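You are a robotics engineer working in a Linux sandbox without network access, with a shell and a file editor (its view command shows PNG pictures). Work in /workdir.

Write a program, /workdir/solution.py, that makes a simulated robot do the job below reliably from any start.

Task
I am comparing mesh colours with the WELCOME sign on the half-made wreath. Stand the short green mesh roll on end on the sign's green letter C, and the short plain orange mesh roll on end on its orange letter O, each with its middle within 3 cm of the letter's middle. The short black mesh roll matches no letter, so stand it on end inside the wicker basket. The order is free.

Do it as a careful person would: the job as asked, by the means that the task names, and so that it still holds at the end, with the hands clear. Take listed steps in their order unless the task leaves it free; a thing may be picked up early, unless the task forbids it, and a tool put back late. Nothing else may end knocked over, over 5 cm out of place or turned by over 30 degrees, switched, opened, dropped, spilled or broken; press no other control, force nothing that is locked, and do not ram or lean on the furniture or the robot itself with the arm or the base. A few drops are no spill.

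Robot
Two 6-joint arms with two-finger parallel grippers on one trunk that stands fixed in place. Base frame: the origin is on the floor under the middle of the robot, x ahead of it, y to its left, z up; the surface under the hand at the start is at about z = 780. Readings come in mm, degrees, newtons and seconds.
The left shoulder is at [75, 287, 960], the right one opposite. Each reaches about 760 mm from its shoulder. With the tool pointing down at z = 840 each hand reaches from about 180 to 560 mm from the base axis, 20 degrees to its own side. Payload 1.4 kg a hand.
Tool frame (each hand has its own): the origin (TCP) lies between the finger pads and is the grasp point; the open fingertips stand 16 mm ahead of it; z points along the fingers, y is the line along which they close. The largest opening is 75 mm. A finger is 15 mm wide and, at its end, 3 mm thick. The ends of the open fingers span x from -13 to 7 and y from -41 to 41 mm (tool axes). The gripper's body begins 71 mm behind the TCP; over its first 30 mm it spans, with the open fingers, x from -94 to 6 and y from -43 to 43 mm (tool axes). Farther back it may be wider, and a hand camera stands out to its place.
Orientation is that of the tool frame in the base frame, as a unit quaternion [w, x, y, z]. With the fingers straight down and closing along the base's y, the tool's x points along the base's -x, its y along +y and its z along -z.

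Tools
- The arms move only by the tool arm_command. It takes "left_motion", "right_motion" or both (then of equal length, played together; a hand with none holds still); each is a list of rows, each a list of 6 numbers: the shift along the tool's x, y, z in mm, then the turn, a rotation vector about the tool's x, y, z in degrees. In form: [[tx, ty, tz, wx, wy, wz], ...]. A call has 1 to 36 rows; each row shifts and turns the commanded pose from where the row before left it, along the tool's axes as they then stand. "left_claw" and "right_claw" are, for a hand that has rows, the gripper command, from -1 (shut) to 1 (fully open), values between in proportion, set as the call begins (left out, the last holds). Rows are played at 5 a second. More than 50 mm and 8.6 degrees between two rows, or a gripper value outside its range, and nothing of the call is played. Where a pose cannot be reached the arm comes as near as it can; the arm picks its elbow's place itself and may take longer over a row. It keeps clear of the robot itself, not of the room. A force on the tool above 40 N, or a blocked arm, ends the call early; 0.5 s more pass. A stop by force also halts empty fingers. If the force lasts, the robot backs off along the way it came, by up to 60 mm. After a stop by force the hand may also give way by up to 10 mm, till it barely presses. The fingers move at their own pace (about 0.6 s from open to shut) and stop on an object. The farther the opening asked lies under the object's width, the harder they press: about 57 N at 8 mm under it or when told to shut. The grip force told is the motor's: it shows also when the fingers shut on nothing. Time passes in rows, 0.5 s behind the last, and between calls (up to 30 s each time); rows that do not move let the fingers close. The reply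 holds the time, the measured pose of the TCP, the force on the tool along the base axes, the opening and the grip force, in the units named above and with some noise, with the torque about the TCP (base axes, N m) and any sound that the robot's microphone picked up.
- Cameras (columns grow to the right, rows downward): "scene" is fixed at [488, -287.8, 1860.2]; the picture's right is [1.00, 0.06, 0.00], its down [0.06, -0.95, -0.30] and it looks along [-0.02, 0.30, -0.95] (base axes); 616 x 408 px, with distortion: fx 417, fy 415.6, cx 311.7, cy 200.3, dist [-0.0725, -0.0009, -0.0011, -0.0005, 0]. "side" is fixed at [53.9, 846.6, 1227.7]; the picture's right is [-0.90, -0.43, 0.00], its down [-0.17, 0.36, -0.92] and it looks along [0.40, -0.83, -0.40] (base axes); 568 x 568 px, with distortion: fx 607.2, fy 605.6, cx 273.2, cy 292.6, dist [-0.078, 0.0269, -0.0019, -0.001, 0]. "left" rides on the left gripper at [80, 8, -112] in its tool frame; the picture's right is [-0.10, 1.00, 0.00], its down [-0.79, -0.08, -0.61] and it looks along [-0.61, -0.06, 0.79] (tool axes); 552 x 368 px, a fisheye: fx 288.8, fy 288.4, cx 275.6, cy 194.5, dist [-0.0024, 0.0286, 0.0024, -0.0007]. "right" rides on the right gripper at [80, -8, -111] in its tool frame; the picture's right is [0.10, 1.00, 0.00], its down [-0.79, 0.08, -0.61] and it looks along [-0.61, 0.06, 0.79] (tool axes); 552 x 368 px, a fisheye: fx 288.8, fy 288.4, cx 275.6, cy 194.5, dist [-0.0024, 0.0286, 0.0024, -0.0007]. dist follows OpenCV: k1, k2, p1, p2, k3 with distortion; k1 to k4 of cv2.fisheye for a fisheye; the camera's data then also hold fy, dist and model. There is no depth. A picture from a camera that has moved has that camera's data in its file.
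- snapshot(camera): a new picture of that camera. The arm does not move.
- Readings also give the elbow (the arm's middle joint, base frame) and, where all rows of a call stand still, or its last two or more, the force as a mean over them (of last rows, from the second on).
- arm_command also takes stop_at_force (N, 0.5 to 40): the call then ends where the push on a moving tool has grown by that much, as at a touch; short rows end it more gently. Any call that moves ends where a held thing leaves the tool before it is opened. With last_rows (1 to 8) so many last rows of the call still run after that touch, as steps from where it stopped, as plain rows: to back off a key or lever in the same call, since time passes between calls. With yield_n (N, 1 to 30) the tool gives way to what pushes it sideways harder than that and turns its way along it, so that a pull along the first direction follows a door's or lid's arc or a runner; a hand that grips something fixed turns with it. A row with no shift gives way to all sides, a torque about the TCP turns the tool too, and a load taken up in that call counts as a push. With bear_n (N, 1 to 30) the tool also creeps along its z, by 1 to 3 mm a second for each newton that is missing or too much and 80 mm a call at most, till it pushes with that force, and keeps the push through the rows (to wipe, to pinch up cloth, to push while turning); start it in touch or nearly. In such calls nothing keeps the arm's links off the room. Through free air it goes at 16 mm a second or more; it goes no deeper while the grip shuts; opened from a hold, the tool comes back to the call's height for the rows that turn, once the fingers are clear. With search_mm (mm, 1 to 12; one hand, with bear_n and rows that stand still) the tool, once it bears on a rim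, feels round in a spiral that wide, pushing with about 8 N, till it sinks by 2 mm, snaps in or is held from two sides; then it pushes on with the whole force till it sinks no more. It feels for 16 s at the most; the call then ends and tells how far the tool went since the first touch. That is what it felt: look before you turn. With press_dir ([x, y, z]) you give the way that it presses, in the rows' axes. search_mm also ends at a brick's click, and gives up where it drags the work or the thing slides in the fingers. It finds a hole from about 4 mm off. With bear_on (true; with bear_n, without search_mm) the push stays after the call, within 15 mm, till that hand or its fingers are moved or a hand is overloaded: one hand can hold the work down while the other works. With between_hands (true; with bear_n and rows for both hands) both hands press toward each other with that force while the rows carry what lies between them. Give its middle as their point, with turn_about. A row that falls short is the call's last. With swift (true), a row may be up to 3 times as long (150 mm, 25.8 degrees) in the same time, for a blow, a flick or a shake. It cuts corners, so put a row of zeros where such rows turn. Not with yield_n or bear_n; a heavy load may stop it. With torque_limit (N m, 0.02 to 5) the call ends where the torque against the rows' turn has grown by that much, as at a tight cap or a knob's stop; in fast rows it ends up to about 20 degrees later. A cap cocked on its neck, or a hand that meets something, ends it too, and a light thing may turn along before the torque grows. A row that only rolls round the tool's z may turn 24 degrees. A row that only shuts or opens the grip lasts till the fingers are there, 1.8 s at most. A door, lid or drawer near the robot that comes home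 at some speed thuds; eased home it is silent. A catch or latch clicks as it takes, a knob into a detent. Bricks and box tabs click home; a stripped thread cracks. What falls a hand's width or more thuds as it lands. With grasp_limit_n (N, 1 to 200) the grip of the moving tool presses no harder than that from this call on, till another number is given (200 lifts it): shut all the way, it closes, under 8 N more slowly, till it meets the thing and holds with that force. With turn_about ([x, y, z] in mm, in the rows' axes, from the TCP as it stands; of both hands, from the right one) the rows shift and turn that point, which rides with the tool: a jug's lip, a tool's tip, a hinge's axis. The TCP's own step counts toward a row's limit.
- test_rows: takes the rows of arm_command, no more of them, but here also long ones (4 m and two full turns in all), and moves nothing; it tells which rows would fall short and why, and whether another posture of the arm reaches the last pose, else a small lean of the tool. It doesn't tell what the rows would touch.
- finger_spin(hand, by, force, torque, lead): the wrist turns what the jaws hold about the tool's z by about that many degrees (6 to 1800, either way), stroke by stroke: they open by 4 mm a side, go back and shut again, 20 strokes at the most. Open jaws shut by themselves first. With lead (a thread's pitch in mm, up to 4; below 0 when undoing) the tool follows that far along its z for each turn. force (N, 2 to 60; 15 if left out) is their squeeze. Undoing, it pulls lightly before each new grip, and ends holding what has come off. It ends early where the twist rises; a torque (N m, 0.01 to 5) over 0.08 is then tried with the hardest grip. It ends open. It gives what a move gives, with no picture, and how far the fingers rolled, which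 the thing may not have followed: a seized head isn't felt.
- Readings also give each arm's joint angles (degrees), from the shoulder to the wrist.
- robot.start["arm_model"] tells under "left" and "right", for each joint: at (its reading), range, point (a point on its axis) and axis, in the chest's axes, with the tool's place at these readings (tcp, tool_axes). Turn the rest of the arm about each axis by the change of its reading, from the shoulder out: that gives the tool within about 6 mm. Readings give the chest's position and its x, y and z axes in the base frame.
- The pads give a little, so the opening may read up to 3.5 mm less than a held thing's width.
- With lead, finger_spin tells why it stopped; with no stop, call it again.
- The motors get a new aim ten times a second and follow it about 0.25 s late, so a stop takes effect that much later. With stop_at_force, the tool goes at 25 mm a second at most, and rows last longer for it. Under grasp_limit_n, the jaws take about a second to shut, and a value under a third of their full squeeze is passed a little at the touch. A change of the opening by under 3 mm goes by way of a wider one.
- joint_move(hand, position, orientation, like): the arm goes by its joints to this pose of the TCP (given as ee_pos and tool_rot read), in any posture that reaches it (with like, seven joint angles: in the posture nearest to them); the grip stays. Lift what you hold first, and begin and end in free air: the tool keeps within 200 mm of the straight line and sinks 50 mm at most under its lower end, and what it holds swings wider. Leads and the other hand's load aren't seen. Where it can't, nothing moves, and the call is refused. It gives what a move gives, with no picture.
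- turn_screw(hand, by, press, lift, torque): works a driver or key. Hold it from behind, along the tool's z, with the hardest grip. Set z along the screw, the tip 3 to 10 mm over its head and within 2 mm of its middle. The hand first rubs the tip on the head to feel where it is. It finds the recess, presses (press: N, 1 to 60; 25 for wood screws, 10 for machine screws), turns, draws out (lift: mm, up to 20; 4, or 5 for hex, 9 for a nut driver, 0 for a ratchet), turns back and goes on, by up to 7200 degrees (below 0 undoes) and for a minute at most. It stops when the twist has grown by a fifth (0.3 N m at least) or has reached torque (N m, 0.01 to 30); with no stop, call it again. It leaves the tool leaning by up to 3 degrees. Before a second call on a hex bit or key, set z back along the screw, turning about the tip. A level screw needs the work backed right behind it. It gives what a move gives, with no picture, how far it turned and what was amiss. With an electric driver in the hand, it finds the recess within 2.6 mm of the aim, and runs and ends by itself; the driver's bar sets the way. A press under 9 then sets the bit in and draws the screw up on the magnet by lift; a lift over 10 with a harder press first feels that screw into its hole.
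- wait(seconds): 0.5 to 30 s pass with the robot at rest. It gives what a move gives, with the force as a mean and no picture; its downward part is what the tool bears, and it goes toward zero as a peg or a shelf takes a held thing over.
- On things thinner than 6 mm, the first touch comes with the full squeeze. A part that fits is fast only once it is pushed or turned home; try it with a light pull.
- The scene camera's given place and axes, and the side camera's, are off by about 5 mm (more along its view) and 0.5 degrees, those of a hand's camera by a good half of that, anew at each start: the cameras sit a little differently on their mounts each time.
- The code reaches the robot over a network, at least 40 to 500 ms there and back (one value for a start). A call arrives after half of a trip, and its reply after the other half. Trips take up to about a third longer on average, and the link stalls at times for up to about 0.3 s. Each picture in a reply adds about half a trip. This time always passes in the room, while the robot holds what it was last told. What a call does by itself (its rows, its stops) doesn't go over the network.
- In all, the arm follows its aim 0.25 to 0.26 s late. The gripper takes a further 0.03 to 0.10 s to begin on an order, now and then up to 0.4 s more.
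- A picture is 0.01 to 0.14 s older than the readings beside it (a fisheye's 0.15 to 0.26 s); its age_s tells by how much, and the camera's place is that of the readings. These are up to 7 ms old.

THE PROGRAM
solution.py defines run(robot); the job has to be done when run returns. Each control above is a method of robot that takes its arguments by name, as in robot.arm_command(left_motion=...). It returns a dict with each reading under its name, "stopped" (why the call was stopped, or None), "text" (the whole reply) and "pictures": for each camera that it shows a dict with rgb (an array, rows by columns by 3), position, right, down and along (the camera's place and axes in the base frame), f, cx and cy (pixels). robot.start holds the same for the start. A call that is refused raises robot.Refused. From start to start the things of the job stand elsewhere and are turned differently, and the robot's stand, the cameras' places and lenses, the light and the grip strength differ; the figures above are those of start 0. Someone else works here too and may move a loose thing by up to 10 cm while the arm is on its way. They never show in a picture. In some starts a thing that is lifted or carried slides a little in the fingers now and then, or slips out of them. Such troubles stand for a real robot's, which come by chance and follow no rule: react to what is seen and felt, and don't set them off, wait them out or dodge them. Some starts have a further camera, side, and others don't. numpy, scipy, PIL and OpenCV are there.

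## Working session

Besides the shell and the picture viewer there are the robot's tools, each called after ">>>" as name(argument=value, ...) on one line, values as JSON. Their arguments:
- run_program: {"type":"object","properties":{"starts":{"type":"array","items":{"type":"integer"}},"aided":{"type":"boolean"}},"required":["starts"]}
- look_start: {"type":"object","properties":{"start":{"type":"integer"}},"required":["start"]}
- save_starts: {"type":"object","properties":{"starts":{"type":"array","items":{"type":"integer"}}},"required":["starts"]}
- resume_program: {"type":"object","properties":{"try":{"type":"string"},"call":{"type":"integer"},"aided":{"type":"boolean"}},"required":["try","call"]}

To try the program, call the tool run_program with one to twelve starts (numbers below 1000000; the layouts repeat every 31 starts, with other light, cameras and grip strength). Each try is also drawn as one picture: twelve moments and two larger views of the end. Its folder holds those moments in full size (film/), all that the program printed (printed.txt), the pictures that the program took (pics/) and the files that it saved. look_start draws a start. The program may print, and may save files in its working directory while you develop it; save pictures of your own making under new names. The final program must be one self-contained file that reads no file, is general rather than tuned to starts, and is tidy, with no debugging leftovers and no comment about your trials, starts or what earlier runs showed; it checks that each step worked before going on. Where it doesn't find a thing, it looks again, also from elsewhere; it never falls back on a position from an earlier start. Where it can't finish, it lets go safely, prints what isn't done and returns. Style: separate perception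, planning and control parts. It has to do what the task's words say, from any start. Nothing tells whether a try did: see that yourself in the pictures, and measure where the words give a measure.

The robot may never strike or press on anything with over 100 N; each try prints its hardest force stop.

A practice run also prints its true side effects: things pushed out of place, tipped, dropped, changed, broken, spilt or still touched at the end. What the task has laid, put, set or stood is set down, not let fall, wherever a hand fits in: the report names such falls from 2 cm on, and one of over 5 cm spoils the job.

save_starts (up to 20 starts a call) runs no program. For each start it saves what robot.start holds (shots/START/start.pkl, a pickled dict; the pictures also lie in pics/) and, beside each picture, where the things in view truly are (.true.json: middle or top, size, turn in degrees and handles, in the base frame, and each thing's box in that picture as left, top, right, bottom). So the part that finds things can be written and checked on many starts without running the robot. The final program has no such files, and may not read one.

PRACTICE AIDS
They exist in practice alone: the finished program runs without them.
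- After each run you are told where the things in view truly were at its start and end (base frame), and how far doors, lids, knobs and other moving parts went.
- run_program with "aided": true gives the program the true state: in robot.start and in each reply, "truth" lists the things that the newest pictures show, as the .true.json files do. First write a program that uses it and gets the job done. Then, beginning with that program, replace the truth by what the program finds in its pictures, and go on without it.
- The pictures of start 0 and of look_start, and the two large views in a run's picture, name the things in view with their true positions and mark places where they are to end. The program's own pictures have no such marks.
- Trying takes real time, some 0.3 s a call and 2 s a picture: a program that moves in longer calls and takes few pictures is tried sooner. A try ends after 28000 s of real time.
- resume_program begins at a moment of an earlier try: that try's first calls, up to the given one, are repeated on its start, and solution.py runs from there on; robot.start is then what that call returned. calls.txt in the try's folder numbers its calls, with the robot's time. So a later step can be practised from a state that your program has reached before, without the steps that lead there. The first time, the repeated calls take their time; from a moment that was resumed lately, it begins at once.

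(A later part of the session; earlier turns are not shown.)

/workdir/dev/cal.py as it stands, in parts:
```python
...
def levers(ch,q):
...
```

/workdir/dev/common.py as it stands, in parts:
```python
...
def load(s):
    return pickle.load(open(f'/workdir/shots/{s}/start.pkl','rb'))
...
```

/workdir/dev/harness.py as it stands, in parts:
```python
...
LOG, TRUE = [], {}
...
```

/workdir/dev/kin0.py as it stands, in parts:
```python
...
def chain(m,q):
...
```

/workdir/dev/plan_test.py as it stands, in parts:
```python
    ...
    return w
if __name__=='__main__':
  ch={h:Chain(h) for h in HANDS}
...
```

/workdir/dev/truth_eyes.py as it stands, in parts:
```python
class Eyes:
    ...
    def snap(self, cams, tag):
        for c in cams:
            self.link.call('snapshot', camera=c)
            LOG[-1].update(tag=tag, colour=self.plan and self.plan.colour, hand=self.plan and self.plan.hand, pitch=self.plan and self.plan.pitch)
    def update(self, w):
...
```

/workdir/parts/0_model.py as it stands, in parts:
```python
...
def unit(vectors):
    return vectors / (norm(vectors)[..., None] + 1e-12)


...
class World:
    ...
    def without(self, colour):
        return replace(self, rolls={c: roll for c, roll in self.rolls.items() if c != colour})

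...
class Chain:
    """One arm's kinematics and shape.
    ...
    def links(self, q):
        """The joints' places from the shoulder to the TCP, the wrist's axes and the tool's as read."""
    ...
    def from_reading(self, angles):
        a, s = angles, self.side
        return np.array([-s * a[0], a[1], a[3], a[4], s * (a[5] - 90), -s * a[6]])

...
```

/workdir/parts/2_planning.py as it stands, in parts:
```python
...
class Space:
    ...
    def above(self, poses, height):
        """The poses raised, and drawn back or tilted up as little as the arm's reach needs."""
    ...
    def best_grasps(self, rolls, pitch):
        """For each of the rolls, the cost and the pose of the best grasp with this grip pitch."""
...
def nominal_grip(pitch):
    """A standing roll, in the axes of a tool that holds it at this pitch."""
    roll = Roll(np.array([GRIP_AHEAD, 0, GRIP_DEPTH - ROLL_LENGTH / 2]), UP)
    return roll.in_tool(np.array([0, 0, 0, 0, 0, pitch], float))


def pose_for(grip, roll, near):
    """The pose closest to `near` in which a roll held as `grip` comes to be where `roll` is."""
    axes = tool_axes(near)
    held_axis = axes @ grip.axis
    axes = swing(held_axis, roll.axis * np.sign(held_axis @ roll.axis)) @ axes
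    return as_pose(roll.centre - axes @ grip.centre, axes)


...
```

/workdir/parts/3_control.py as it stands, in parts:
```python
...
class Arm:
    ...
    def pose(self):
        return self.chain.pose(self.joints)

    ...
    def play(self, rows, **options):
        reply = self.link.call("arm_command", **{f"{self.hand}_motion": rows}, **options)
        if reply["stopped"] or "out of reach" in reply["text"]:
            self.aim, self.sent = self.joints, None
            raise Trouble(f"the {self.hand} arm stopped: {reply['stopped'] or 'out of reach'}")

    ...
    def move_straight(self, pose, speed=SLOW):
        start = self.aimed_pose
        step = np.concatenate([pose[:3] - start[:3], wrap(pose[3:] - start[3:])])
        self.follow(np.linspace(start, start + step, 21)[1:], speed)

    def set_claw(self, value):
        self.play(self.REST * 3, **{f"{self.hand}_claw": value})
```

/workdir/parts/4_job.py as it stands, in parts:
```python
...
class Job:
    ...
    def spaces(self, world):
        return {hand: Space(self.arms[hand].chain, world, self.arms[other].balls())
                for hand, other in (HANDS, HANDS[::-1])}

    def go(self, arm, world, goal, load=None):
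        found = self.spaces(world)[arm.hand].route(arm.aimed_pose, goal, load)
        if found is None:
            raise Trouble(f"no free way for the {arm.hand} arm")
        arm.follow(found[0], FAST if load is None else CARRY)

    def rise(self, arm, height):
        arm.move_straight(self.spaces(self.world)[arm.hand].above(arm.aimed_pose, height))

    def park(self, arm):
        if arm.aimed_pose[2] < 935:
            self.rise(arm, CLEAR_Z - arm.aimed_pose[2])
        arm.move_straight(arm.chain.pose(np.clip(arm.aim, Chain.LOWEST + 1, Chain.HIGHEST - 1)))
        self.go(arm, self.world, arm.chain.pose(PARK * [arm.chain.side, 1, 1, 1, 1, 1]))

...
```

```bash
cd /workdir && cat parts/3_control.py parts/4_job.py dev/truth_eyes.py dev/harness.py
```

```text
# --------------------------------------------------------------------------------------
# Control
# --------------------------------------------------------------------------------------

FAST, CARRY, SLOW = 42.0, 26.0, 12.0    # top speeds, in mm a row


class Trouble(Exception):
    """A step did not work out as planned."""


class Link:
    """The calls to the robot, and its latest readings."""

    def __init__(self, robot):
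        self.robot, self.readings = robot, dict(robot.start)

    def call(self, name, **arguments):
        try:
            reply = getattr(self.robot, name)(**arguments)
        except self.robot.Refused as refusal:
            raise Trouble(f"{name} was refused: {refusal}") from None
        self.readings.update(reply)
        return reply


class Arm:
    """Moves one arm along given poses, with the joints' friction allowed for."""
    FRICTION_LAG = np.array([0.18, 0.6, 0.5, 0.43, 0.3, 0.22])
    SAG = np.array([0, 0.1, 0.2, -0.13, 0, 0])
    REST = [[0.0] * 6]

    def __init__(self, link, hand):
        self.link, self.hand, self.chain = link, hand, Chain(hand)
        self.aim = self.joints           # the posture wanted
        self.sent = None                 # the posture commanded, while it is known
        self.direction = np.zeros(6)     # which way each joint moved last, -1 to 1

    @property
    def joints(self):
        return self.chain.from_reading(self.link.readings[f"{self.hand}_joint angles"])

    @property
    def pose(self):
        return self.chain.pose(self.joints)

    @property
    def aimed_pose(self):
        return self.chain.pose(self.aim)

    @property
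    def width(self):
        return self.link.readings[f"{self.hand}_gripper_width"]

    def balls(self):
        return self.chain.balls(self.joints, self.width)

    def anchor(self):
        """Rows are relative, so command the present posture outright to know where they begin."""
        self.aim = self.sent = self.joints
        self.direction = np.zeros(6)
        places, _, tool = self.chain.links(self.sent)
        try:
            self.link.call("joint_move", hand=self.hand, position=places[-1].tolist(),
                           orientation=np.roll(Rotation.from_matrix(tool).as_quat(), 1).tolist(),
                           like=self.chain.to_reading(self.sent).tolist())
        except Trouble as trouble:
            print(f"{trouble}; going on from the posture as read")

    def play(self, rows, **options):
        reply = self.link.call("arm_command", **{f"{self.hand}_motion": rows}, **options)
        if reply["stopped"] or "out of reach" in reply["text"]:
            self.aim, self.sent = self.joints, None
            raise Trouble(f"the {self.hand} arm stopped: {reply['stopped'] or 'out of reach'}")

    def follow(self, poses, speed):
        """Move through closely spaced poses, easing in and out."""
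        if self.sent is None:
            self.anchor()
        path = np.vstack([self.aim, self.chain.joints(poses)[0]])
        path[1:] = np.clip(path[1:], Chain.LOWEST - 1.5, Chain.HIGHEST + 1.5)
        places, _, tools = self.chain.links(path)
        turns = np.degrees(Rotation.from_matrix(np.swapaxes(tools[:-1], 1, 2) @ tools[1:]).magnitude())
        durations = np.maximum(norm(np.diff(places[-1], axis=0)) / speed, turns / 6.5)
        durations = np.maximum(durations, np.abs(np.diff(path, axis=0)).max(1) / 12)
        clock = np.concatenate([[0], np.cumsum(durations + 1e-6)])
        cuts = np.linspace(0, clock[-1], int(clock[-1] // 30) + 2)
        for begin, end in zip(cuts, cuts[1:]):
            count = int(np.ceil(end - begin)) + 3 * (end - begin > 1)
            ramp = np.arange(1, count + 1) / 4
            pace = np.cumsum(np.minimum(np.minimum(ramp, ramp[::-1]), 1))
            times = begin + (end - begin) * pace / pace[-1]
            self.play(self.rows(np.column_stack([np.interp(times, clock, q) for q in path.T])))

    def rows(self, postures):
        """The rows that take the arm through these postures."""
        sent = [self.sent]
        for posture in postures:
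            self.direction = np.clip(self.direction + 3 * (posture - self.aim) / self.FRICTION_LAG, -1, 1)
            self.aim = posture
            sent.append(posture - self.SAG + self.direction * self.FRICTION_LAG)
        self.sent = sent[-1]
        places, _, tools = self.chain.links(np.array(sent))
        back = np.swapaxes(tools[:-1], 1, 2)
        shifts = np.einsum("nij,nj->ni", back, np.diff(places[-1], axis=0))
        return np.hstack([shifts, Rotation.from_matrix(back @ tools[1:]).as_rotvec(degrees=True)]).tolist()

    def move_straight(self, pose, speed=SLOW):
        start = self.aimed_pose
        step = np.concatenate([pose[:3] - start[:3], wrap(pose[3:] - start[3:])])
        self.follow(np.linspace(start, start + step, 21)[1:], speed)

    def set_claw(self, value):
        self.play(self.REST * 3, **{f"{self.hand}_claw": value})


# --------------------------------------------------------------------------------------
# The job
# --------------------------------------------------------------------------------------

PARK = np.array([40.0, -30, 105, 72, 0, 0])
CLEAR_Z = 985.0


class Job:
    def __init__(self, robot):
        self.link = Link(robot)
        self.arms = {hand: Arm(self.link, hand) for hand in HANDS}
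        self.eyes = Eyes(self.link, self.arms)
        self.world = World()

    def spaces(self, world):
        return {hand: Space(self.arms[hand].chain, world, self.arms[other].balls())
                for hand, other in (HANDS, HANDS[::-1])}

    def go(self, arm, world, goal, load=None):
        found = self.spaces(world)[arm.hand].route(arm.aimed_pose, goal, load)
        if found is None:
            raise Trouble(f"no free way for the {arm.hand} arm")
        arm.follow(found[0], FAST if load is None else CARRY)

    def rise(self, arm, height):
        arm.move_straight(self.spaces(self.world)[arm.hand].above(arm.aimed_pose, height))

    def park(self, arm):
        if arm.aimed_pose[2] < 935:
            self.rise(arm, CLEAR_Z - arm.aimed_pose[2])
        arm.move_straight(arm.chain.pose(np.clip(arm.aim, Chain.LOWEST + 1, Chain.HIGHEST - 1)))
        self.go(arm, self.world, arm.chain.pose(PARK * [arm.chain.side, 1, 1, 1, 1, 1]))

    def transfer(self, plan):
        arm, colour = self.arms[plan.hand], plan.colour
        space = self.spaces(self.world.without(colour))[plan.hand]
        grip = nominal_grip(plan.pitch)
        self.go(arm, self.world, space.above(plan.pick, 150))
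        self.eyes.snap(['scene'], 'high')
        self.eyes.update(self.world)
        if norm(self.world.rolls[colour].centre - grip.from_tool(plan.pick).centre) > 15:
            raise Trouble('moved')
        arm.move_straight(space.above(plan.pick, HOVER), CARRY)
        self.eyes.snap([arm.hand], 'hover')
        self.eyes.update(self.world)
        if norm(self.world.rolls[colour].centre - grip.from_tool(plan.pick).centre) > 15:
            raise Trouble('moved')
        arm.move_straight(plan.pick)
        self.eyes.snap([arm.hand], 'around')
        arm.set_claw(-1)
        self.rise(arm, carry_height(self.world, self.world.rolls[colour]))
        self.eyes.snap([arm.hand, 'scene'], 'lifted')
        self.eyes.update(self.world)
        self.go(arm, self.world.without(colour), space.above(plan.place, carry_height(self.world, plan.spot)), grip)
        self.eyes.snap([arm.hand, 'scene'], 'over')
        arm.move_straight(raised(plan.place, 8))
        lags = [arm.pose[2] - arm.aimed_pose[2]]
        while lags[-1] < min(lags) + 6 and len(lags) < 12:
            arm.move_straight(raised(arm.aimed_pose, -4))
            lags.append(arm.pose[2] - arm.aimed_pose[2])
        print('lags', np.round(lags, 1))
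        arm.set_claw(1)
        self.rise(arm, HOVER + 8)
        self.eyes.snap([arm.hand], 'released')
        self.eyes.update(self.world)

    def run(self):
        self.eyes.update(self.world)
        for _ in range(8):
            for arm in self.arms.values():
                self.park(arm)
            self.eyes.snap(['scene'] + (['left', 'right'] if not _ else []), 'survey')
            self.eyes.update(self.world)
            todo = [colour for colour in ERRANDS if not is_done(self.world, colour)]
            plan = choose_transfer(self.world, todo, self.spaces)
            if plan is None:
                break
            print(plan)
            self.eyes.plan = plan
            try:
                self.transfer(plan)
            except Trouble as trouble:
                print('TROUBLE', trouble)
                arm = self.arms[plan.hand]
                self.eyes.snap([arm.hand, 'scene'], 'trouble')
                arm.set_claw(1)
                self.rise(arm, HOVER)
        print('left to do', todo)


def run(robot):
    Job(robot).run()

class Eyes:
    def __init__(self, link, arms):
        self.link, self.arms, self.plan = link, arms, None
    def snap(self, cams, tag):
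        for c in cams:
            self.link.call('snapshot', camera=c)
            LOG[-1].update(tag=tag, colour=self.plan and self.plan.colour, hand=self.plan and self.plan.hand, pitch=self.plan and self.plan.pitch)
    def update(self, w):
        T = TRUE
        w.sign = Frame(np.array(T['welcome sign']['centre'][:2]), T['welcome sign']['yaw'])
        w.basket = Frame(np.array(T['basket']['top'][:2]), T['basket']['yaw'])
        for c in ['green', 'orange', 'black', 'white']:
            t = T.get(f'narrow {c} mesh roll')
            if t:
                if t['tilt'] > 25: print('lying', t)
                w.rolls[c] = Roll(np.array(t['centre']), UP if t['tilt'] < 25 or t['tilt'] > 155 else turn(2, t['yaw'])[:, 0])


# ---- practice harness (not part of the final program)
import pickle as _pickle, time as _time
LOG, TRUE = [], {}
np.set_printoptions(precision=1, suppress=True, linewidth=200)
class _Recorder:
    def __init__(self, robot):
        self._r, self.Refused, self.start = robot, robot.Refused, robot.start
        self._last = {}
        self._note('start', {}, robot.start)
    def _note(self, name, args, r):
        self._last.update({k: v for k, v in r.items() if k.startswith(('left_', 'right_', 'time_s'))})
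        for t in r.get('truth') or []: TRUE[t['name']] = t
        LOG.append({**self._last, **r, 'call': name, 'args': args, 'true': {k: v for k, v in TRUE.items() if 'narrow' in k or 'basket' in k or 'welcome' in k}})
    def __getattr__(self, name):
        def call(**args):
            r = getattr(self._r, name)(**args)
            self._note(name, args, r)
            return r
        return call
_play = Arm.play
def _logged_play(self, rows, **o):
    aim = self.aim.copy()
    try: _play(self, rows, **o)
    finally: LOG[-1].update(hand=self.hand, aim=aim, skew=self.chain.skew.copy())
Arm.play = _logged_play
_run = run
def run(robot):
    t = _time.process_time()
    import contextlib, io
    out = io.StringIO()
    try:
        with contextlib.redirect_stdout(out): _run(_Recorder(robot))
    finally:
        open('out.txt', 'w').write(out.getvalue()); print(out.getvalue().strip().split('\n')[-1][:150])
        _pickle.dump(LOG, open('log.pkl', 'wb'))
        print('cpu %.0f s, %d pictures' % (_time.process_time() - t, sum(len(r['pictures']) for r in LOG)))
```

```bash
cd /workdir && cat dev/common.py dev/geo.py dev/show.py dev/cal.py dev/exp3.py
```

```text
import pickle, json, glob, os, numpy as np, cv2
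def load(s):
    return pickle.load(open(f'/workdir/shots/{s}/start.pkl','rb'))
def truth(s):
    T={}
    for f in glob.glob(f'/workdir/shots/{s}/pics/*.true.json'):
        for t in json.load(open(f))['things']: T[t['name']]=t
    return T
def starts():
    return sorted(int(d) for d in os.listdir('/workdir/shots'))
def save(name,rgb):
    cv2.imwrite('/workdir/out/'+name,np.ascontiguousarray(rgb[...,::-1]) if rgb.ndim==3 else rgb)
def grid(ims,cols):
    h=max(i.shape[0] for i in ims); w=max(i.shape[1] for i in ims)
    rows=(len(ims)+cols-1)//cols
    G=np.zeros((rows*h,cols*w,3),np.uint8)
    for k,i in enumerate(ims):
        if i.ndim==2: i=np.dstack([i]*3)
        G[k//cols*h:k//cols*h+i.shape[0],k%cols*w:k%cols*w+i.shape[1]]=i
    return G
from common import *
from scipy.spatial.transform import Rotation as Rot
np.set_printoptions(precision=1,suppress=True,linewidth=200)
def project(p,X):
    d=np.asarray(X,float)-p['position']; x,y,z=d@p['right'],d@p['down'],d@p['along']
    k=p['dist']
    if p['model']=='fisheye':
        r=np.hypot(x,y)+1e-9; t=np.arctan2(r,z); t2=t*t
        s=t*(1+t2*(k[0]+t2*(k[1]+t2*(k[2]+t2*k[3]))))/r; u,v=x*s,y*s
    else:
        x,y=x/z,y/z; r2=x*x+y*y; s=1+r2*(k[0]+r2*(k[1]+r2*k[4]))
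        u=x*s+2*k[2]*x*y+k[3]*(r2+2*x*x); v=y*s+k[2]*(r2+2*y*y)+2*k[3]*x*y
    return np.stack([p['f']*u+p['cx'],p['fy']*v+p['cy']],-1)
def ortho(p,z,xr,yr,res):
    xs=np.arange(xr[1],xr[0],-res); ys=np.arange(yr[1],yr[0],-res)
    X,Y=np.meshgrid(xs,ys,indexing='ij')
    uv=project(p,np.stack([X,Y,np.full(X.shape,z)],-1)).astype(np.float32)
    return cv2.remap(p['rgb'],uv[...,0],uv[...,1],cv2.INTER_CUBIC)
def plane(p,o,a,b,ar,br,res):
    A,B=np.meshgrid(np.arange(*ar,res),np.arange(*br,res))
    uv=project(p,o+A[...,None]*a+B[...,None]*b).astype(np.float32)
    im=cv2.remap(p['rgb'],uv[...,0],uv[...,1],cv2.INTER_CUBIC)
    im=(255*(im/255.)**0.55).astype(np.uint8)
    for t in range(-1000,1001,50):
        if ar[0]<=t<ar[1]: x=int((t-ar[0])/res); cv2.line(im,(x,0),(x,9999),(0,255,255),1); cv2.putText(im,str(t),(x+2,12),0,0.4,(255,255,0),1)
        if br[0]<=t<br[1]: y=int((t-br[0])/res); cv2.line(im,(0,y),(9999,y),(0,255,255),1); cv2.putText(im,str(t),(2,y-2),0,0.4,(255,255,0),1)
    return im
def quat2R(q): return Rot.from_quat([q[1],q[2],q[3],q[0]]).as_matrix()
import sys
from geo import *
L=pickle.load(open(f'../runs/{sys.argv[1]}/log.pkl','rb'))
ims=[]
for i in map(int,sys.argv[2:]):
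    r=L[i]
    for c,p in r['pictures'].items():
        im=p['rgb'].copy()
        for n,t in r['true'].items():
            if 'narrow' in n and t['tilt']<20:
                a=np.linspace(0,6.3,24)
                for dz in(-70,70):
                    X=np.array(t['centre'])+np.stack([27.5*np.cos(a),27.5*np.sin(a),0*a+dz],-1)
                    if ((X-p['position'])@p['along']>0).all():
                        for u in project(p,X): cv2.circle(im,(int(u[0]),int(u[1])),0,(0,255,255),1)
        if c in('left','right'): im=im[::-1,::-1].copy()
        cv2.putText(im,f"{i} {c} {r.get('tag','')}",(5,20),0,0.6,(255,255,0),2);ims.append(im)
save('a.png',grid(ims,3))
from common import *
exec(open('../parts/0_model.py').read())
np.set_printoptions(precision=1,suppress=True,linewidth=200,sign=' ')
def levers(ch,q):
    (sh,el,pj,yj,tcp),wr,tool=ch.links(q)
    hand=yj+tool@[0,0,60.]
    M=[(1.4,(sh+el)/2,1),(1.0,(el+pj)/2,2),(0.45,yj,3),(1.0,hand,4)]
    ax=turn(2,q[:,0])[:,:,1]
    out=np.zeros_like(q)
    for j,(o,a) in {1:(sh,ax),2:(el,ax),3:(pj,ax),4:(yj,-wr[:,:,0])}.items():
        for m,c,l in M:
            if l>=j: out[:,j]+=(np.cross(c-o,[0,0,-9.81*m])*a).sum(1)/1000
    return out
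for s in [4,6,7,8,12]:
  L=pickle.load(open(f'../runs/006_start{s}/log.pkl','rb'))
  for h in HANDS:
    l=[r for r in L if r.get('tag')=='cal' and r['hand']==h]
    n=f"narrow {l[0]['colour']} mesh roll"
    l=[r for r in l if any(t['name']==n for t in r['truth'])]
    ch=Chain(h);q=np.array([ch.from_reading(r[h+'_joint angles']) for r in l]);X=np.array([r['true'][n]['centre'] for r in l]);tl=np.array([r['true'][n]['tilt'] for r in l])
    ee=np.array([r[h+'_ee_pos'] for r in l]);d0=ee-ch.links(q)[0][-1]
    G=levers(ch,q)
    def res(x,mask):
        x=x*mask
        qq=q+x[:6]+G*np.array([0,x[9],x[10],x[11],x[11],0])
        P,_,R=ch.links(qq)
        return np.concatenate([(P[-1]+d0+R@x[6:9]+x[12:15]-X).ravel(),x*0.02])
    for name,mask in [('none',[0]*6+[1]*3+[0]*6),('offs',[1]*5+[0]+[1]*3+[0]*6),('+sag',[1]*5+[0]+[1]*6+[0]*3),('+base',[1]*5+[0]+[1]*9)]:
        r=least_squares(res,np.zeros(15),args=(np.array(mask),));e=r.fun[:-15].reshape(-1,3)
        if name=='none': print(s,h,len(l),'raw',e.std(0),'fk-read',np.abs(d0).max().round(1))
        else: print('     ',name,e.std(0),r.x[:5],r.x[9:12].round(2).tolist() if name!='offs' else '',r.x[12:] if name=='+base' else '')

def run(robot):
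    J=Job(robot);J.eyes.update(J.world);w=J.world
    rng=np.random.default_rng(1)
    for a in J.arms.values(): J.park(a)
    for h,arm in J.arms.items():
        J.eyes.snap(['scene'],'survey');J.eyes.update(w)
        C=[(J.spaces(w.without(c))[h].best_grasps([w.rolls[c]],p),c,p) for c in w.rolls for p in (55,65,80)]
        (cost,pick),c,p=min(C,key=lambda x:x[0][0][0]-x[2]/10+3*(x[1]!='white'));pick=pick[0]
        if not np.isfinite(cost[0]): continue
        S=J.spaces(w.without(c))[h];grip=nominal_grip(p)
        try:
            J.go(arm,w,S.above(pick,80));J.eyes.update(w)
            pick=pose_for(grip,w.rolls[c],pick);arm.move_straight(S.above(pick,80))
            arm.move_straight(pick);arm.set_claw(-1)
            J.rise(arm,40)
            n=0
            while n<36:
                pol=np.array([rng.uniform(350,750),arm.chain.side*rng.uniform(-50,25),rng.uniform(1080,1160),rng.uniform(-65,65),rng.uniform(-15,15),rng.uniform(0,60)])
                g=S.cartesian(pol)
                if S.rate(g[None],grip)[2][0]<45: continue
                J.go(arm,w.without(c),g,grip);n+=1
                LOG[-1].update(tag='cal',colour=c)
            J.go(arm,w.without(c),S.above(pick,40),grip);arm.move_straight(pick)
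        except Trouble as t: print('TROUBLE',t)
        arm.set_claw(1);J.rise(arm,70);J.park(arm)
```

```bash
cd /workdir/dev && python3 cal.py
```

```text
4 left 36 raw [  3.9   5.9  10.2] fk-read 0.8
      offs [ 2.2  6.   7.1] [-0.5  3.6 -3.5  4.8  3. ]  
      +sag [ 2.2  5.9  6.9] [-0.5  3.4 -2.6  2.9  2.9] [-0.01, -0.23, 2.22] 
      +base [ 1.8  1.6  6.3] [-0.7  0.5  9.3  3.3  2.7] [0.1, -1.51, 2.33] [18.9 -3.1  7.3]
4 right 36 raw [ 0.7  1.3  1.2] fk-read 0.8
      offs [ 0.5  1.2  1.2] [ 0.1 -0.3  0.2 -0.2 -0.1]  
      +sag [ 0.5  1.2  0.7] [ 0.2 -0.9  1.7 -0.8 -0.2] [0.05, -0.2, 0.28] 
      +base [ 0.4  0.8  0.6] [ 0.1 -0.6  0.7 -0.9 -0.4] [0.04, -0.08, 0.31] [-2.5  0.7  0.1]
6 left 36 raw [ 1.3  2.3  2. ] fk-read 0.8
      offs [ 0.9  2.3  1. ] [ 0.2  0.8 -0.8  1.4  0.2]  
      +sag [ 0.9  2.3  0.6] [ 0.2  0.8 -2.   1.1  0. ] [-0.01, 0.19, 0.31] 
      +base [ 0.5  0.9  0.6] [-0.  -0.3  1.3  1.3 -0.1] [0.03, -0.19, 0.47] [ 6.6  0.4  0.7]
6 right 36 raw [ 2.1  5.2  3.9] fk-read 0.9
      offs [ 1.4  4.5  2.4] [ 0.3  1.5 -1.2  2.6 -1.3]  
      +sag [ 1.4  4.7  1.1] [ 0.2  1.8 -4.3  2.3 -1.1] [-0.04, 0.41, 0.79] 
      +base [ 0.6  1.   0.6] [ 0.1 -0.8 -0.9  3.6 -0.2] [0.06, 0.02, 0.59] [13.9  0.4 -8.4]
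7 left 36 raw [ 3.1  4.8  8. ] fk-read 0.8
      offs [ 1.8  4.7  6. ] [ 0.1 -3.1  3.2 -3.9 -1.2]  
      +sag [ 1.9  4.7  5.8] [ 0.1 -2.8  3.  -2.6 -1.1] [-0.0, 0.06, -1.48] 
      +base [ 1.3  1.1  5.3] [ 0.  -0.4 -6.6 -2.8 -1.1] [-0.09, 1.07, -1.51] [-15.1   4.6  -8.8]
7 right 36 raw [ 1.7  2.5  2.4] fk-read 0.8
      offs [ 0.9  1.9  1.2] [-0.6  0.3  0.1  0.5  1.5]  
      +sag [ 1.   2.   0.9] [-0.7  0.2 -0.9  0.2  1.5] [0.0, 0.15, 0.43] 
      +base [ 0.5  0.8  0.8] [-0.6 -0.6  1.4  0.5  1.9] [0.03, -0.12, 0.35] [ 5.5 -0.6  0.1]
8 left 36 raw [ 1.1  2.   1.6] fk-read 0.9
      offs [ 0.7  1.8  1.6] [-0.3 -0.5  0.5 -0.6  0. ]  
      +sag [ 0.7  1.9  0.9] [-0.3 -1.1  2.6 -1.2  0.1] [0.06, -0.31, 0.42] 
      +base [ 0.6  0.8  0.9] [-0.  -0.2  1.1 -1.4  0.2] [0.02, -0.14, 0.25] [-4.9 -1.1  2.9]
8 right 36 raw [ 0.9  1.   1.4] fk-read 0.6
      offs [ 0.5  0.9  0.8] [ 0.3  0.2 -0.1  0.3 -1.2]  
      +sag [ 0.5  0.8  0.8] [ 0.3 -0.1  0.1 -0.1 -1.2] [0.02, -0.02, 0.33] 
      +base [ 0.4  0.8  0.8] [ 0.3 -0.1  0.6 -0.1 -1.2] [0.02, -0.08, 0.32] [ 0.3  0.3  1.2]
12 left 36 raw [ 1.1  1.5  1.7] fk-read 0.8
      offs [ 0.8  1.6  1.1] [ 0.   0.4 -0.2  0.6  0.7]  
      +sag [ 0.8  1.6  1. ] [ 0.   0.3 -0.9  0.2  0.6] [0.0, 0.11, 0.37] 
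      +base [ 0.6  0.9  0.9] [-0.1 -0.5  0.8  0.4  0.5] [0.03, -0.08, 0.45] [ 4.2 -0.2 -0.7]
12 right 36 raw [ 2.1  3.2  2.6] fk-read 0.8
      offs [ 1.7  2.7  1.3] [-0.6  0.5 -0.3  1.2  0.8]  
      +sag [ 1.7  2.8  0.9] [-0.7  0.5 -1.4  0.9  0.9] [-0.0, 0.15, 0.43] 
      +base [ 0.4  0.9  0.7] [-0.3 -0.4  0.9  1.2  1.5] [0.02, -0.12, 0.44] [ 6.9 -4.7 -1.7]
```

```bash
cd /workdir/dev && python3 - <<'E'
import pickle
L=pickle.load(open('../runs/005_start9/log.pkl','rb'))
for i,r in enumerate(L):
    if r['pictures']: print(i,r['call'],list(r['pictures']),r.get('tag'),r.get('colour'),r.get('hand'),r.get('pitch'))
print(L[0]['truth'][:3])
E
```

```text
0 start ['scene', 'right', 'left', 'side'] None None None None
7 snapshot ['scene'] survey None None None
8 snapshot ['left'] survey None None None
9 snapshot ['right'] survey None None None
11 snapshot ['scene'] high black left 45
13 snapshot ['left'] hover black left 45
15 snapshot ['left'] around black left 45
18 snapshot ['left'] lifted black left 45
19 snapshot ['scene'] lifted black left 45
21 snapshot ['left'] over black left 45
22 snapshot ['scene'] over black left 45
29 snapshot ['left'] released black left 45
34 snapshot ['scene'] survey black left 45
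36 snapshot ['scene'] high green right 10
38 snapshot ['right'] hover green right 10
40 snapshot ['right'] around green right 10
43 snapshot ['right'] lifted green right 10
44 snapshot ['scene'] lifted green right 10
46 snapshot ['right'] over green right 10
47 snapshot ['scene'] over green right 10
54 snapshot ['right'] released green right 10
59 snapshot ['scene'] survey green right 10
61 snapshot ['scene'] high orange right 15
63 snapshot ['right'] hover orange right 15
65 snapshot ['right'] around orange right 15
68 snapshot ['right'] lifted orange right 15
69 snapshot ['scene'] lifted orange right 15
71 snapshot ['right'] over orange right 15
72 snapshot ['scene'] over orange right 15
81 snapshot ['right'] released orange right 15
86 snapshot ['scene'] survey orange right 15
[{'name': 'narrow black mesh roll', 'centre': [490.0, 173.0, 850.0], 'size': [55.0, 55.0, 140.0], 'yaw': -26.0, 'tilt': 0, 'foot_top_z': [780.0, 920.0]}, {'name': 'basket', 'top': [692.0, 298.0, 788.0], 'size': [202.0, 142.0], 'yaw': -102.0}, {'name': 'narrow green mesh roll', 'centre': [489.0, -84.0, 851.0], 'size': [55.0, 55.0, 140.0], 'yaw': -57.0, 'tilt': 2, 'foot_top_z': [780.0, 922.0]}]
```

```bash
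cd /workdir/dev && cat > cal2.py <<'E'
exec(open('cal.py').read().split('for s in')[0])
for s,h in [(4,'left'),(7,'left')]:
    L=pickle.load(open(f'../runs/006_start{s}/log.pkl','rb'))
    l=[r for r in L if r.get('tag')=='cal' and r['hand']==h]
    n=f"narrow {l[0]['colour']} mesh roll"
    l=[r for r in l if any(t['name']==n for t in r['truth'])]
    ch=Chain(h);q=np.array([ch.from_reading(r[h+'_joint angles']) for r in l]);X=np.array([r['true'][n]['centre'] for r in l]);tl=np.array([r['true'][n]['tilt'] for r in l])
    ee=np.array([r[h+'_ee_pos'] for r in l]);d0=ee-ch.links(q)[0][-1]
    G=levers(ch,q)
    def res(x):
        qq=q+x[:6]+G*np.array([0,0,0,0.4,0.4,0])
        P,_,R=ch.links(qq)
        return np.concatenate([(P[-1]+d0+R@x[6:9]+x[9:12]-X).ravel(),x*0.02])
    r=least_squares(res,np.zeros(12),loss='cauchy');e=r.fun[:-12].reshape(-1,3)
    print(s,h,r.x)
    for a,b,c in zip(q,e,l): print(a,b,c[h+'_gripper_width'])
E
python3 cal2.py
```

```text
4 left [-0.6 -0.1 -0.3  4.4  2.1  0.2  0.9  0.1 35.2 18.  -3.5 -7. ]
[ 14.8   3.3  96.2  16.1 -14.9  -5.2] [-0.4 -0.  -1.3] 54.5
[ -1.   12.9  61.6  84.7 -33.4  61. ] [ 0.1 -0.1 -1.2] 54.5
[  6.7  11.   62.8  68.6  20.8 -38.3] [ 0.3 -0.2 -0.9] 54.3
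[-60.5  20.2  54.9  71.8  55.6 -38.8] [-0.2  1.2  1.7] 54.3
[-63.5   2.4  95.5  15.8  43.4  -5.9] [ 0.2  1.5  3.4] 54.3
[-17.4  18.5  58.3  71.   55.2 -64.3] [ 1.   1.4 -0.8] 54.3
[-16.8  -8.2 101.9  31.4  40.2 -19. ] [ 0.4  1.2 -0.2] 54.3
[-39.   47.   26.8  42.9  -7.7   9.6] [ 5.7 -6.5 48. ] 54.3
[ 18.6  29.8  56.   29.1 -22.1   7.7] [-0.1 -0.6  0.6] 54.3
[-24.   -4.   94.5  41.5 -30.9  17.6] [-0.4 -0.1  1.4] 54.3
[-10.8  28.2  82.4 -12.1  -4.5  -8.2] [ 0.8  1.3 -0.1] 54.3
[-3.3 20.1 88.5 -5.  46.1 -8.7] [-0.7  0.5 -0.4] 54.3
[-24.8  27.2  43.9  83.4  21.2 -45. ] [ 0.4 -2.   0.3] 54.3
[ 30.6  -7.5  99.1  23.4 -20.9  13.9] [ 0.3 -0.8 -0.4] 54.3
[-15.4   3.7 107.8  -3.7   6.3  12.6] [ 0.  -0.6 -0.6] 54.3
[ 10.5   8.   92.6  19.1 -10.9   1.7] [ 0.1  0.1 -1.1] 54.3
[-32.   -6.   91.3  41.1  -7.5  16.4] [-0.2  1.   1.4] 54.3
[ 10.   -0.8  84.1  55.7  36.5 -32.8] [ 0.2  0.6 -0.8] 54.3
[-32.3   6.9  64.9  74.6  -5.6 -10.5] [-0.7 -0.9  0.7] 54.3
[-26.2 -13.9 127.9 -12.7  41.  -13.9] [-0.3  1.5 -0.5] 54.3
[-37.    5.4  75.5  67.1   1.1  -4.9] [-0.8 -1.   1.3] 54.3
[-28.3 -20.3 126.7   0.5  15.7 -12.2] [ 0.8  1.2  1.2] 54.3
[-53.1  -5.8 116.7 -17.7  30.2   1.9] [-0.1  1.4  1.7] 54.3
[  9.8   7.7 111.3 -23.4 -24.3 -12.2] [ 0.7  0.3 -0.7] 54.3
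[-39.8   2.2 114.3 -20.9  70.7  -9.8] [-0.9 -1.4 -1.1] 54.3
[-43.3  -4.8 117.5  -7.6  70.2 -16.3] [-0.3 -0.8 -0. ] 54.3
[ 12.2  29.2  73.6   0.6  38.8 -21.3] [-0.3 -0.   0.7] 54.3
[-7.9  5.6 81.1 38.1 -2.1 -1.5] [-0.6 -1.1  0.6] 54.3
[-22.  -11.6 133.4 -30.6 -70.8  15.4] [ 0.  -0.1  1.5] 54.3
[-26.7  24.3  75.9  13.3 -77.6   9.7] [ 0.2 -0.9  2.5] 54.3
[-32.5  -3.1  92.6  33.6   2.8  -2.5] [-0.5 -0.1  1.1] 54.3
[-10.1  10.6  86.2  41.   64.1 -43.9] [ 0.3 -0.1 -1. ] 54.3
[-23.6 -16.6 131.9 -22.4  26.3  -1.1] [-0.2 -1.   0. ] 54.3
[-20.7   1.2  84.   47.2  13.5 -16.5] [ 0.2  1.1 -0.5] 54.3
[-21.4 -15.4 126.9 -14.3  21.   -9.9] [-0.1 -1.2  0.7] 54.3
[ -7.9  12.4  92.8 -10.3 -58.1   6.9] [ 0.9  1.2 -0.4] 54.3
7 left [ -0.   -0.2   0.   -4.   -0.5  -0.8   5.9  -1.   37.3 -14.9   4.7   1. ]
[ 15.    3.   96.9  15.4 -15.5  -4.9] [-0.4 -0.5 -0.3] 54.6
[ -0.9  12.6  61.5  84.9 -33.4  61.1] [ 0.7 -0.  -0.7] 54.6
[  6.6  11.   63.   68.7  20.9 -38.2] [ 0.5  0.3 -0.2] 54.6
[-60.5  19.7  56.4  71.1  55.5 -38.5] [-0.3 -0.6  1.1] 54.6
[-63.5   2.2  95.6  15.9  43.   -5.8] [-0.3  0.8  1.1] 54.6
[-17.6  18.3  59.2  70.5  55.5 -64.4] [ 1.3  0.5 -0.4] 54.6
[-16.7  -8.3 102.3  30.9  39.9 -18.9] [ 0.4  0.2 -1. ] 54.6
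[-38.8  49.6  24.6  45.7  -8.1   9.8] [ -3.   -0.1 -39.4] 54.6
[ 18.3  29.6  56.1  28.7 -21.6   7.7] [-0.8 -0.5  1.5] 54.3
[-23.9  -4.5  95.   41.2 -31.1  17.8] [-0.2 -0.6  0.1] 54.3
[-10.9  28.1  82.6 -11.9  -4.2  -7.9] [ 0.7  1.7  0.5] 54.3
[-3.3 20.1 88.  -4.6 46.4 -8.7] [-0.6  1.   0.4] 54.3
[-25.1  27.4  44.1  84.7  21.4 -45. ] [ 0.1 -2.3  0.3] 54.3
[ 30.8  -7.4  98.8  23.8 -21.1  13.8] [ 0.2 -0.4 -0.2] 54.3
[-15.5   3.6 107.8  -3.9   6.2  12.8] [-0.1 -0.5 -0.7] 54.3
[ 10.5   7.8  92.5  19.4 -10.7   1.8] [-0.2  0.2 -0. ] 54.3
[-31.7  -6.2  91.9  41.   -7.9  16.4] [-0.1  0.3  0.8] 54.3
[  9.9  -1.1  84.7  55.5  36.8 -32.9] [-0.1  0.   0.5] 54.3
[-32.4   7.3  64.6  74.8  -5.5 -10.3] [-0.8 -0.4  1. ] 54.3
[-26.2 -13.8 128.3 -13.2  41.2 -13.7] [ 0.3  1.4 -0.8] 54.3
[-37.    5.   76.1  66.7   1.3  -4.8] [-0.2 -0.9  1. ] 54.3
[-28.3 -20.5 127.    0.4  15.8 -12. ] [ 0.5  1.  -0.6] 54.3
[-53.3  -5.9 117.  -17.7  30.3   1.8] [-0.3 -0.2  0.7] 54.3
[  9.9   8.  111.1 -23.1 -24.7 -11.8] [ 0.9  0.7 -1.1] 54.3
[-39.9   2.1 114.9 -21.9  70.8  -9.1] [ 0.  -1.4 -1.6] 54.3
[-43.2  -5.1 118.2  -7.7  70.  -16.2] [-0.8 -0.9 -0.7] 54.3
[ 12.2  29.5  73.4   0.4  39.  -20.9] [ 0.1  0.5  1.8] 54.3
[-7.9  5.4 81.5 38.  -1.8 -1.5] [ 0.1 -1.1  0.1] 54.3
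[-21.9 -11.6 134.2 -31.9 -71.1  14.8] [ 0.5 -0.3  1. ] 54.3
[-26.6  24.2  76.5  12.9 -77.8   9.8] [-0.7 -0.1  1.2] 54.3
[-32.7  -3.2  93.2  33.    3.   -2.3] [ 0.   0.3  0.7] 54.3
[-10.   10.3  87.   40.2  64.4 -43.7] [-0.1 -0.  -0.4] 54.3
[-23.7 -16.7 132.1 -22.5  26.2  -1. ] [ 0.3 -1.4 -1. ] 54.3
[-20.7   1.   84.7  46.7  13.7 -16.3] [ 0.1  1.1 -0.3] 54.3
[-21.3 -15.6 127.3 -14.7  21.1 -10. ] [-0.3  0.7 -1. ] 54.3
[ -8.   12.8  92.2  -9.8 -58.4   7.3] [ 1.6  1.3 -0.9] 54.3
```

```bash
cd /workdir/dev && python3 - <<'E'
from common import *
s=load(4)
for j in s['arm_model']['left']['joints'] if 'joints' in s['arm_model']['left'] else s['arm_model']['left'].items(): print(j)
exec(open('cal.py').read().split('for s in')[0])
for s,h in [(4,'left'),(7,'left'),(6,'left'),(8,'left'),(12,'left')]:
    L=pickle.load(open(f'../runs/006_start{s}/log.pkl','rb'))
    l=[r for r in L if r.get('tag')=='cal' and r['hand']==h]
    n=f"narrow {l[0]['colour']} mesh roll"
    for r in l[6:9]:
        print(s,r['aim'],Chain(h).from_reading(r[h+'_joint angles']),r[h+'_ee_pos'],r['true'][n]['centre'],r['true'][n]['tilt'],Chain(h).pose(r['aim'])[3:])
E
```

```text
('at', [11.9, 7.48, 0.0, 91.17, 80.72, 89.61, 12.0])
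('range', [[-148.0, 173.0], [-88.0, 118.0], [0.0, 0.0], [2.0, 175.0], [-88.0, 88.0], [2.0, 178.0], [-118.0, 118.0]])
('point', [[60.0, 300.0, -40.9], [79.6, 295.8, 0.0], [79.6, 295.8, 0.0], [113.2, 288.8, 261.8], [359.0, 236.9, 284.3], [398.5, 228.6, 210.7], [360.2, 236.5, 175.0]])
('axis', [[0.0, 0.0, -1.0], [0.2063, 0.9785, 0.0], [0.0, 0.0, 0.0], [0.2063, 0.9785, 0.0], [0.2063, 0.9785, 0.0], [0.9784, -0.2063, 0.0111], [-0.0095, 0.0089, 0.9999]])
('slides', [False, False, False, False, False, False, False])
('tcp', [317.4, 235.2, 43.6])
('tool_axes', [[-1.0, -0.0016, -0.0095], [-0.0016, 1.0, -0.0089], [0.0095, -0.0089, -0.9999]])
4 [-16.7  -8.2 102.1  30.7  40.2 -18.9] [-16.8  -8.2 101.9  31.4  40.2 -19. ] [450.7, 283.0, 1110.0] [480.0, 300.0, 1079.0] 55 [ 26.8   4.6  25.9]
4 [-38.9  48.   26.7  42.9  -8.2   9.8] [-39.   47.   26.8  42.9  -7.7   9.6] [537.6, -105.7, 1118.9] [560.0, -116.0, 1032.0] 47 [-50.6   4.9  27.4]
4 [ 18.5  29.5  55.4  29.  -21.9   7.7] [ 18.6  29.8  56.   29.1 -22.1   7.7] [629.7, 431.3, 1130.1] [668.0, 422.0, 1092.0] 56 [-4.6 -1.5 22.1]
7 [-16.7  -8.2 102.1  30.7  40.2 -18.9] [-16.7  -8.3 102.3  30.9  39.9 -18.9] [450.8, 282.6, 1109.4] [473.0, 296.0, 1101.0] 53 [ 26.8   4.6  25.9]
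7 [-38.9  48.   26.7  42.9  -8.2   9.8] [-38.8  49.6  24.6  45.7  -8.1   9.8] [537.8, -105.4, 1098.9] [551.0, -131.0, 1131.0] 55 [-50.6   4.9  27.4]
7 [ 18.5  29.5  55.4  29.  -21.9   7.7] [ 18.3  29.6  56.1  28.7 -21.6   7.7] [630.4, 430.0, 1132.6] [656.0, 431.0, 1128.0] 57 [-4.6 -1.5 22.1]
6 [-16.7  -8.2 102.1  30.7  40.2 -18.9] [-16.9  -8.3 102.2  31.2  40.2 -19. ] [450.0, 282.5, 1109.1] [473.0, 296.0, 1084.0] 40 [ 26.8   4.6  25.9]
6 [-38.9  48.   26.7  42.9  -8.2   9.8] [-38.9  48.6  25.4  43.9  -8.2   9.8] [539.2, -107.0, 1109.0] [558.0, -120.0, 1078.0] 37 [-50.6   4.9  27.4]
6 [ 18.5  29.5  55.4  29.  -21.9   7.7] [ 18.4  29.6  56.1  29.2 -21.8   7.6] [628.8, 429.6, 1131.2] [657.0, 425.0, 1104.0] 42 [-4.6 -1.5 22.1]
8 [-16.7  -8.2 102.1  30.7  40.2 -18.9] [-16.9  -8.1 101.9  31.3  40.4 -19. ] [451.0, 282.7, 1110.4] [471.0, 294.0, 1098.0] 55 [ 26.8   4.6  25.9]
8 [-38.9  48.   26.7  42.9  -8.2   9.8] [-38.9  48.9  24.2  45.1  -8.1   9.8] [537.6, -106.0, 1110.3] [555.0, -127.0, 1094.0] 52 [-50.6   4.9  27.4]
8 [ 18.5  29.5  55.4  29.  -21.9   7.7] [ 18.2  30.2  54.8  29.6 -21.4   7.4] [631.6, 429.3, 1133.4] [657.0, 427.0, 1122.0] 58 [-4.6 -1.5 22.1]
12 [-16.7  -8.2 102.1  30.7  40.2 -18.9] [-16.8  -8.1 102.1  31.1  40.1 -19.1] [451.2, 281.9, 1109.4] [479.0, 297.0, 1087.0] 54 [ 26.8   4.6  25.9]
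12 [-38.9  48.   26.7  42.9  -8.2   9.8] [-38.8  48.   26.2  43.5  -8.3   9.4] [538.7, -106.5, 1111.3] [561.0, -127.0, 1083.0] 52 [-50.6   4.9  27.4]
12 [ 18.5  29.5  55.4  29.  -21.9   7.7] [ 18.5  29.8  55.5  29.3 -21.9   7.5] [629.8, 430.2, 1133.5] [663.0, 425.0, 1110.0] 57 [-4.6 -1.5 22.1]
```

```bash
cd /workdir/dev && cat > cal3.py <<'E'
exec(open('cal.py').read().split('for s in')[0])
def jac(ch,q):
    P0,_,R0=ch.links(q);J=[]
    for j in range(6):
        d=np.zeros(6);d[j]=0.01
        P,_,R=ch.links(q+d)
        J.append(np.hstack([(P[-1]-P0[-1])*100,Rotation.from_matrix(R@np.swapaxes(R0,1,2)).as_rotvec(degrees=True)*100]))
    return np.stack(J,-1)
def data(run,h):
    L=pickle.load(open(f'../runs/{run}/log.pkl','rb'))
    l=[r for r in L if r.get('tag')=='cal' and r['hand']==h]
    if not l: return None
    n=f"narrow {l[0]['colour']} mesh roll"
    l=[r for r in l if any(t['name']==n for t in r['truth'])]
    ch=Chain(h);q=np.array([ch.from_reading(r[h+'_joint angles']) for r in l]);X=np.array([r['true'][n]['centre'] for r in l]);tl=np.array([r['true'][n]['tilt'] for r in l])
    ee=np.array([r[h+'_ee_pos'] for r in l]);d0=ee-ch.links(q)[0][-1]
    return ch,q,X-d0,tl,l
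if __name__=='__main__':
  for s,h in [(4,'left'),(7,'left'),(6,'right')]:
    ch,q,X,tl,l=data(f'006_start{s}',h)
    G=levers(ch,q);J=jac(ch,q)
    for name in ['shift','first3','minnorm','full']:
        def res(x):
            qq=q+x[:6]+G*np.array([0,0,0,0.4,0.4,0]);sh=x[9:12]
            if name=='first3': qq[:,:3]+=np.linalg.pinv(J[:,:3,:3])@sh;sh=0
            if name=='minnorm': qq+=np.linalg.pinv(J[:,:3])@sh;sh=0
            if name=='full': qq+=np.linalg.pinv(J)[:,:,:3]@sh;sh=0
            P,_,R=ch.links(qq)
            ax=R@unit(np.array([x[12]/57,x[13]/57,-1]))
            return np.concatenate([np.column_stack([P[-1]+R@x[6:9]+sh-X,2*(np.degrees(np.arccos(ax[:,2]))-tl)]).ravel(),x*0.02])
        r=least_squares(res,np.zeros(14),loss='cauchy');e=r.fun[:-14].reshape(-1,4)
        print(s,h,name,round(r.cost,1),np.median(np.abs(e),0),e[7],r.x)
E
python3 cal3.py
```

```text
4 left shift 42.2 [ 0.3  0.9  0.7  0.7] [ 5.7 -6.6 47.9 10.8] [-0.7 -0.1 -0.3  4.4  2.3  0.   0.9  0.  35.3 18.1 -3.5 -6.9 -6.4  1.6]
4 left first3 48.8 [ 0.5  0.9  0.9  0.7] [ 6.2 -6.8 47.8 14.7] [-0.6  0.2 -0.5  4.2  2.1  0.   1.3  0.  35.5 16.8 -3.7 -5.4 -6.   1.6]
4 left minnorm 52.3 [ 0.4  1.2  0.8  0.9] [ 5.9 -7.1 48.  14.3] [-0.6  0.2 -0.6  4.6  2.2 -0.   0.6 -0.  35.7 16.4 -3.5 -6.2 -6.4  1.2]
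4 left full 40.3 [ 0.3  0.9  0.7  0.6] [ 0.3 -2.  42.6 10.8] [-0.6 -0.   0.   4.2  2.2  0.1  1.2  0.  35.4 18.1 -3.7 -3.2 -6.1  1.6]
7 left shift 33.9 [ 0.3  0.5  0.7  0.6] [ -3.   -0.1 -39.3  -8.8] [ -0.   -0.2   0.   -4.   -0.5  -0.7   5.9  -1.   37.3 -14.9   4.7   0.9 -14.   -2.2]
7 left first3 36.3 [ 0.4  0.6  0.8  0.6] [ -3.9   0.4 -40.2 -12.8] [ -0.1  -0.4   0.2  -4.   -0.4  -0.7   5.7  -1.1  37.3 -14.1   4.6   1.2 -14.   -1.9]
7 left minnorm 38.7 [ 0.4  0.4  0.8  0.8] [ -3.1  -0.1 -39.4 -12. ] [ -0.1  -0.4   0.2  -4.2  -0.5  -0.7   6.2  -1.   37.1 -14.    4.4   1.4 -13.4  -2.3]
7 left full 38.2 [ 0.3  0.6  0.9  0.6] [-10.    5.5 -46.   -8.9] [ -0.1  -0.2   0.2  -4.1  -0.5  -0.7   6.   -1.   37.5 -15.    4.8   3.1 -13.8  -2.3]
6 right shift 27.2 [ 0.4  0.7  0.5  0.3] [-0.9  0.7  0.7  0.3] [ 0.1  0.1 -0.9  3.8 -0.2  0.3  1.1  0.4 36.3 13.2  0.  -5.8 -7.2 -0.4]
6 right first3 34.5 [ 0.5  0.7  0.5  0.7] [-1.1  0.5  0.8 -0.7] [ 0.1  0.2 -1.   3.7 -0.1  0.2  1.5  0.3 36.8 12.4 -0.2 -4.9 -7.   0.1]
6 right minnorm 37.4 [ 0.3  0.8  0.4  0.8] [-1.2  0.8  0.8  0.1] [ 0.1  0.2 -1.2  4.   0.   0.3  0.9  0.3 36.6 12.2 -0.3 -6.  -7.2 -0.2]
6 right full 27.0 [ 0.5  0.6  0.5  0.3] [-1.   0.5  0.9  0.3] [ 0.1  0.  -0.4  3.5 -0.2  0.3  1.7  0.4 36.9 13.3 -0.3 -3.  -7.2 -0.4]
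```

```bash
cd /workdir && cat > dev/exp4.py <<'E'


def run(robot):
    J=Job(robot);J.eyes.update(J.world);w=J.world
    rng=np.random.default_rng(1)
    for a in J.arms.values(): J.park(a)
    for h,arm in J.arms.items():
        if h=='right': continue
        J.eyes.snap(['scene'],'survey');J.eyes.update(w)
        C=[(J.spaces(w.without(c))[h].best_grasps([w.rolls[c]],p),c,p) for c in w.rolls for p in (55,65,80)]
        (cost,pick),c,p=min(C,key=lambda x:x[0][0][0]-x[2]/10+3*(x[1]!='white'));pick=pick[0]
        if not np.isfinite(cost[0]): continue
        S=J.spaces(w.without(c))[h];grip=nominal_grip(p)
        try:
            J.go(arm,w,S.above(pick,80));J.eyes.update(w)
            pick=pose_for(grip,w.rolls[c],pick);arm.move_straight(S.above(pick,80))
            arm.move_straight(pick);arm.set_claw(-1)
            J.rise(arm,40)
            def post(q1,q3,z,pitch=12):
                q2=np.arange(20,95,0.1);Q=np.column_stack([q1+0*q2,q2,q3+0*q2,90+pitch-q2-q3,0*q2,0*q2])
                return Q[np.abs(arm.chain.pose(Q)[:,2]-z).argmin()]
            for q1,z in((-25,1040),):
                J.go(arm,w.without(c),arm.chain.pose(post(q1,90,z)),grip)
                seq=[80,70,60,55,50,47,44,42,40,38,36,34,32,30,28,26]
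                for q3 in seq+seq[::-2][1:]:
                    arm.move_straight(arm.chain.pose(post(q1,q3,z)))
                    LOG[-1].update(tag='cal',colour=c)
                    arm.play(arm.REST*5)
                    LOG[-1].update(tag='cal',colour=c)
            J.go(arm,w.without(c),S.above(pick,40),grip);arm.move_straight(pick)
        except Trouble as t: print('TROUBLE',t)
        arm.set_claw(1);J.rise(arm,70);J.park(arm)
E
cat parts/0_model.py dev/truth_eyes.py parts/2_planning.py parts/3_control.py parts/4_job.py dev/exp4.py dev/harness.py > solution.py
```

```text
(no output)
```

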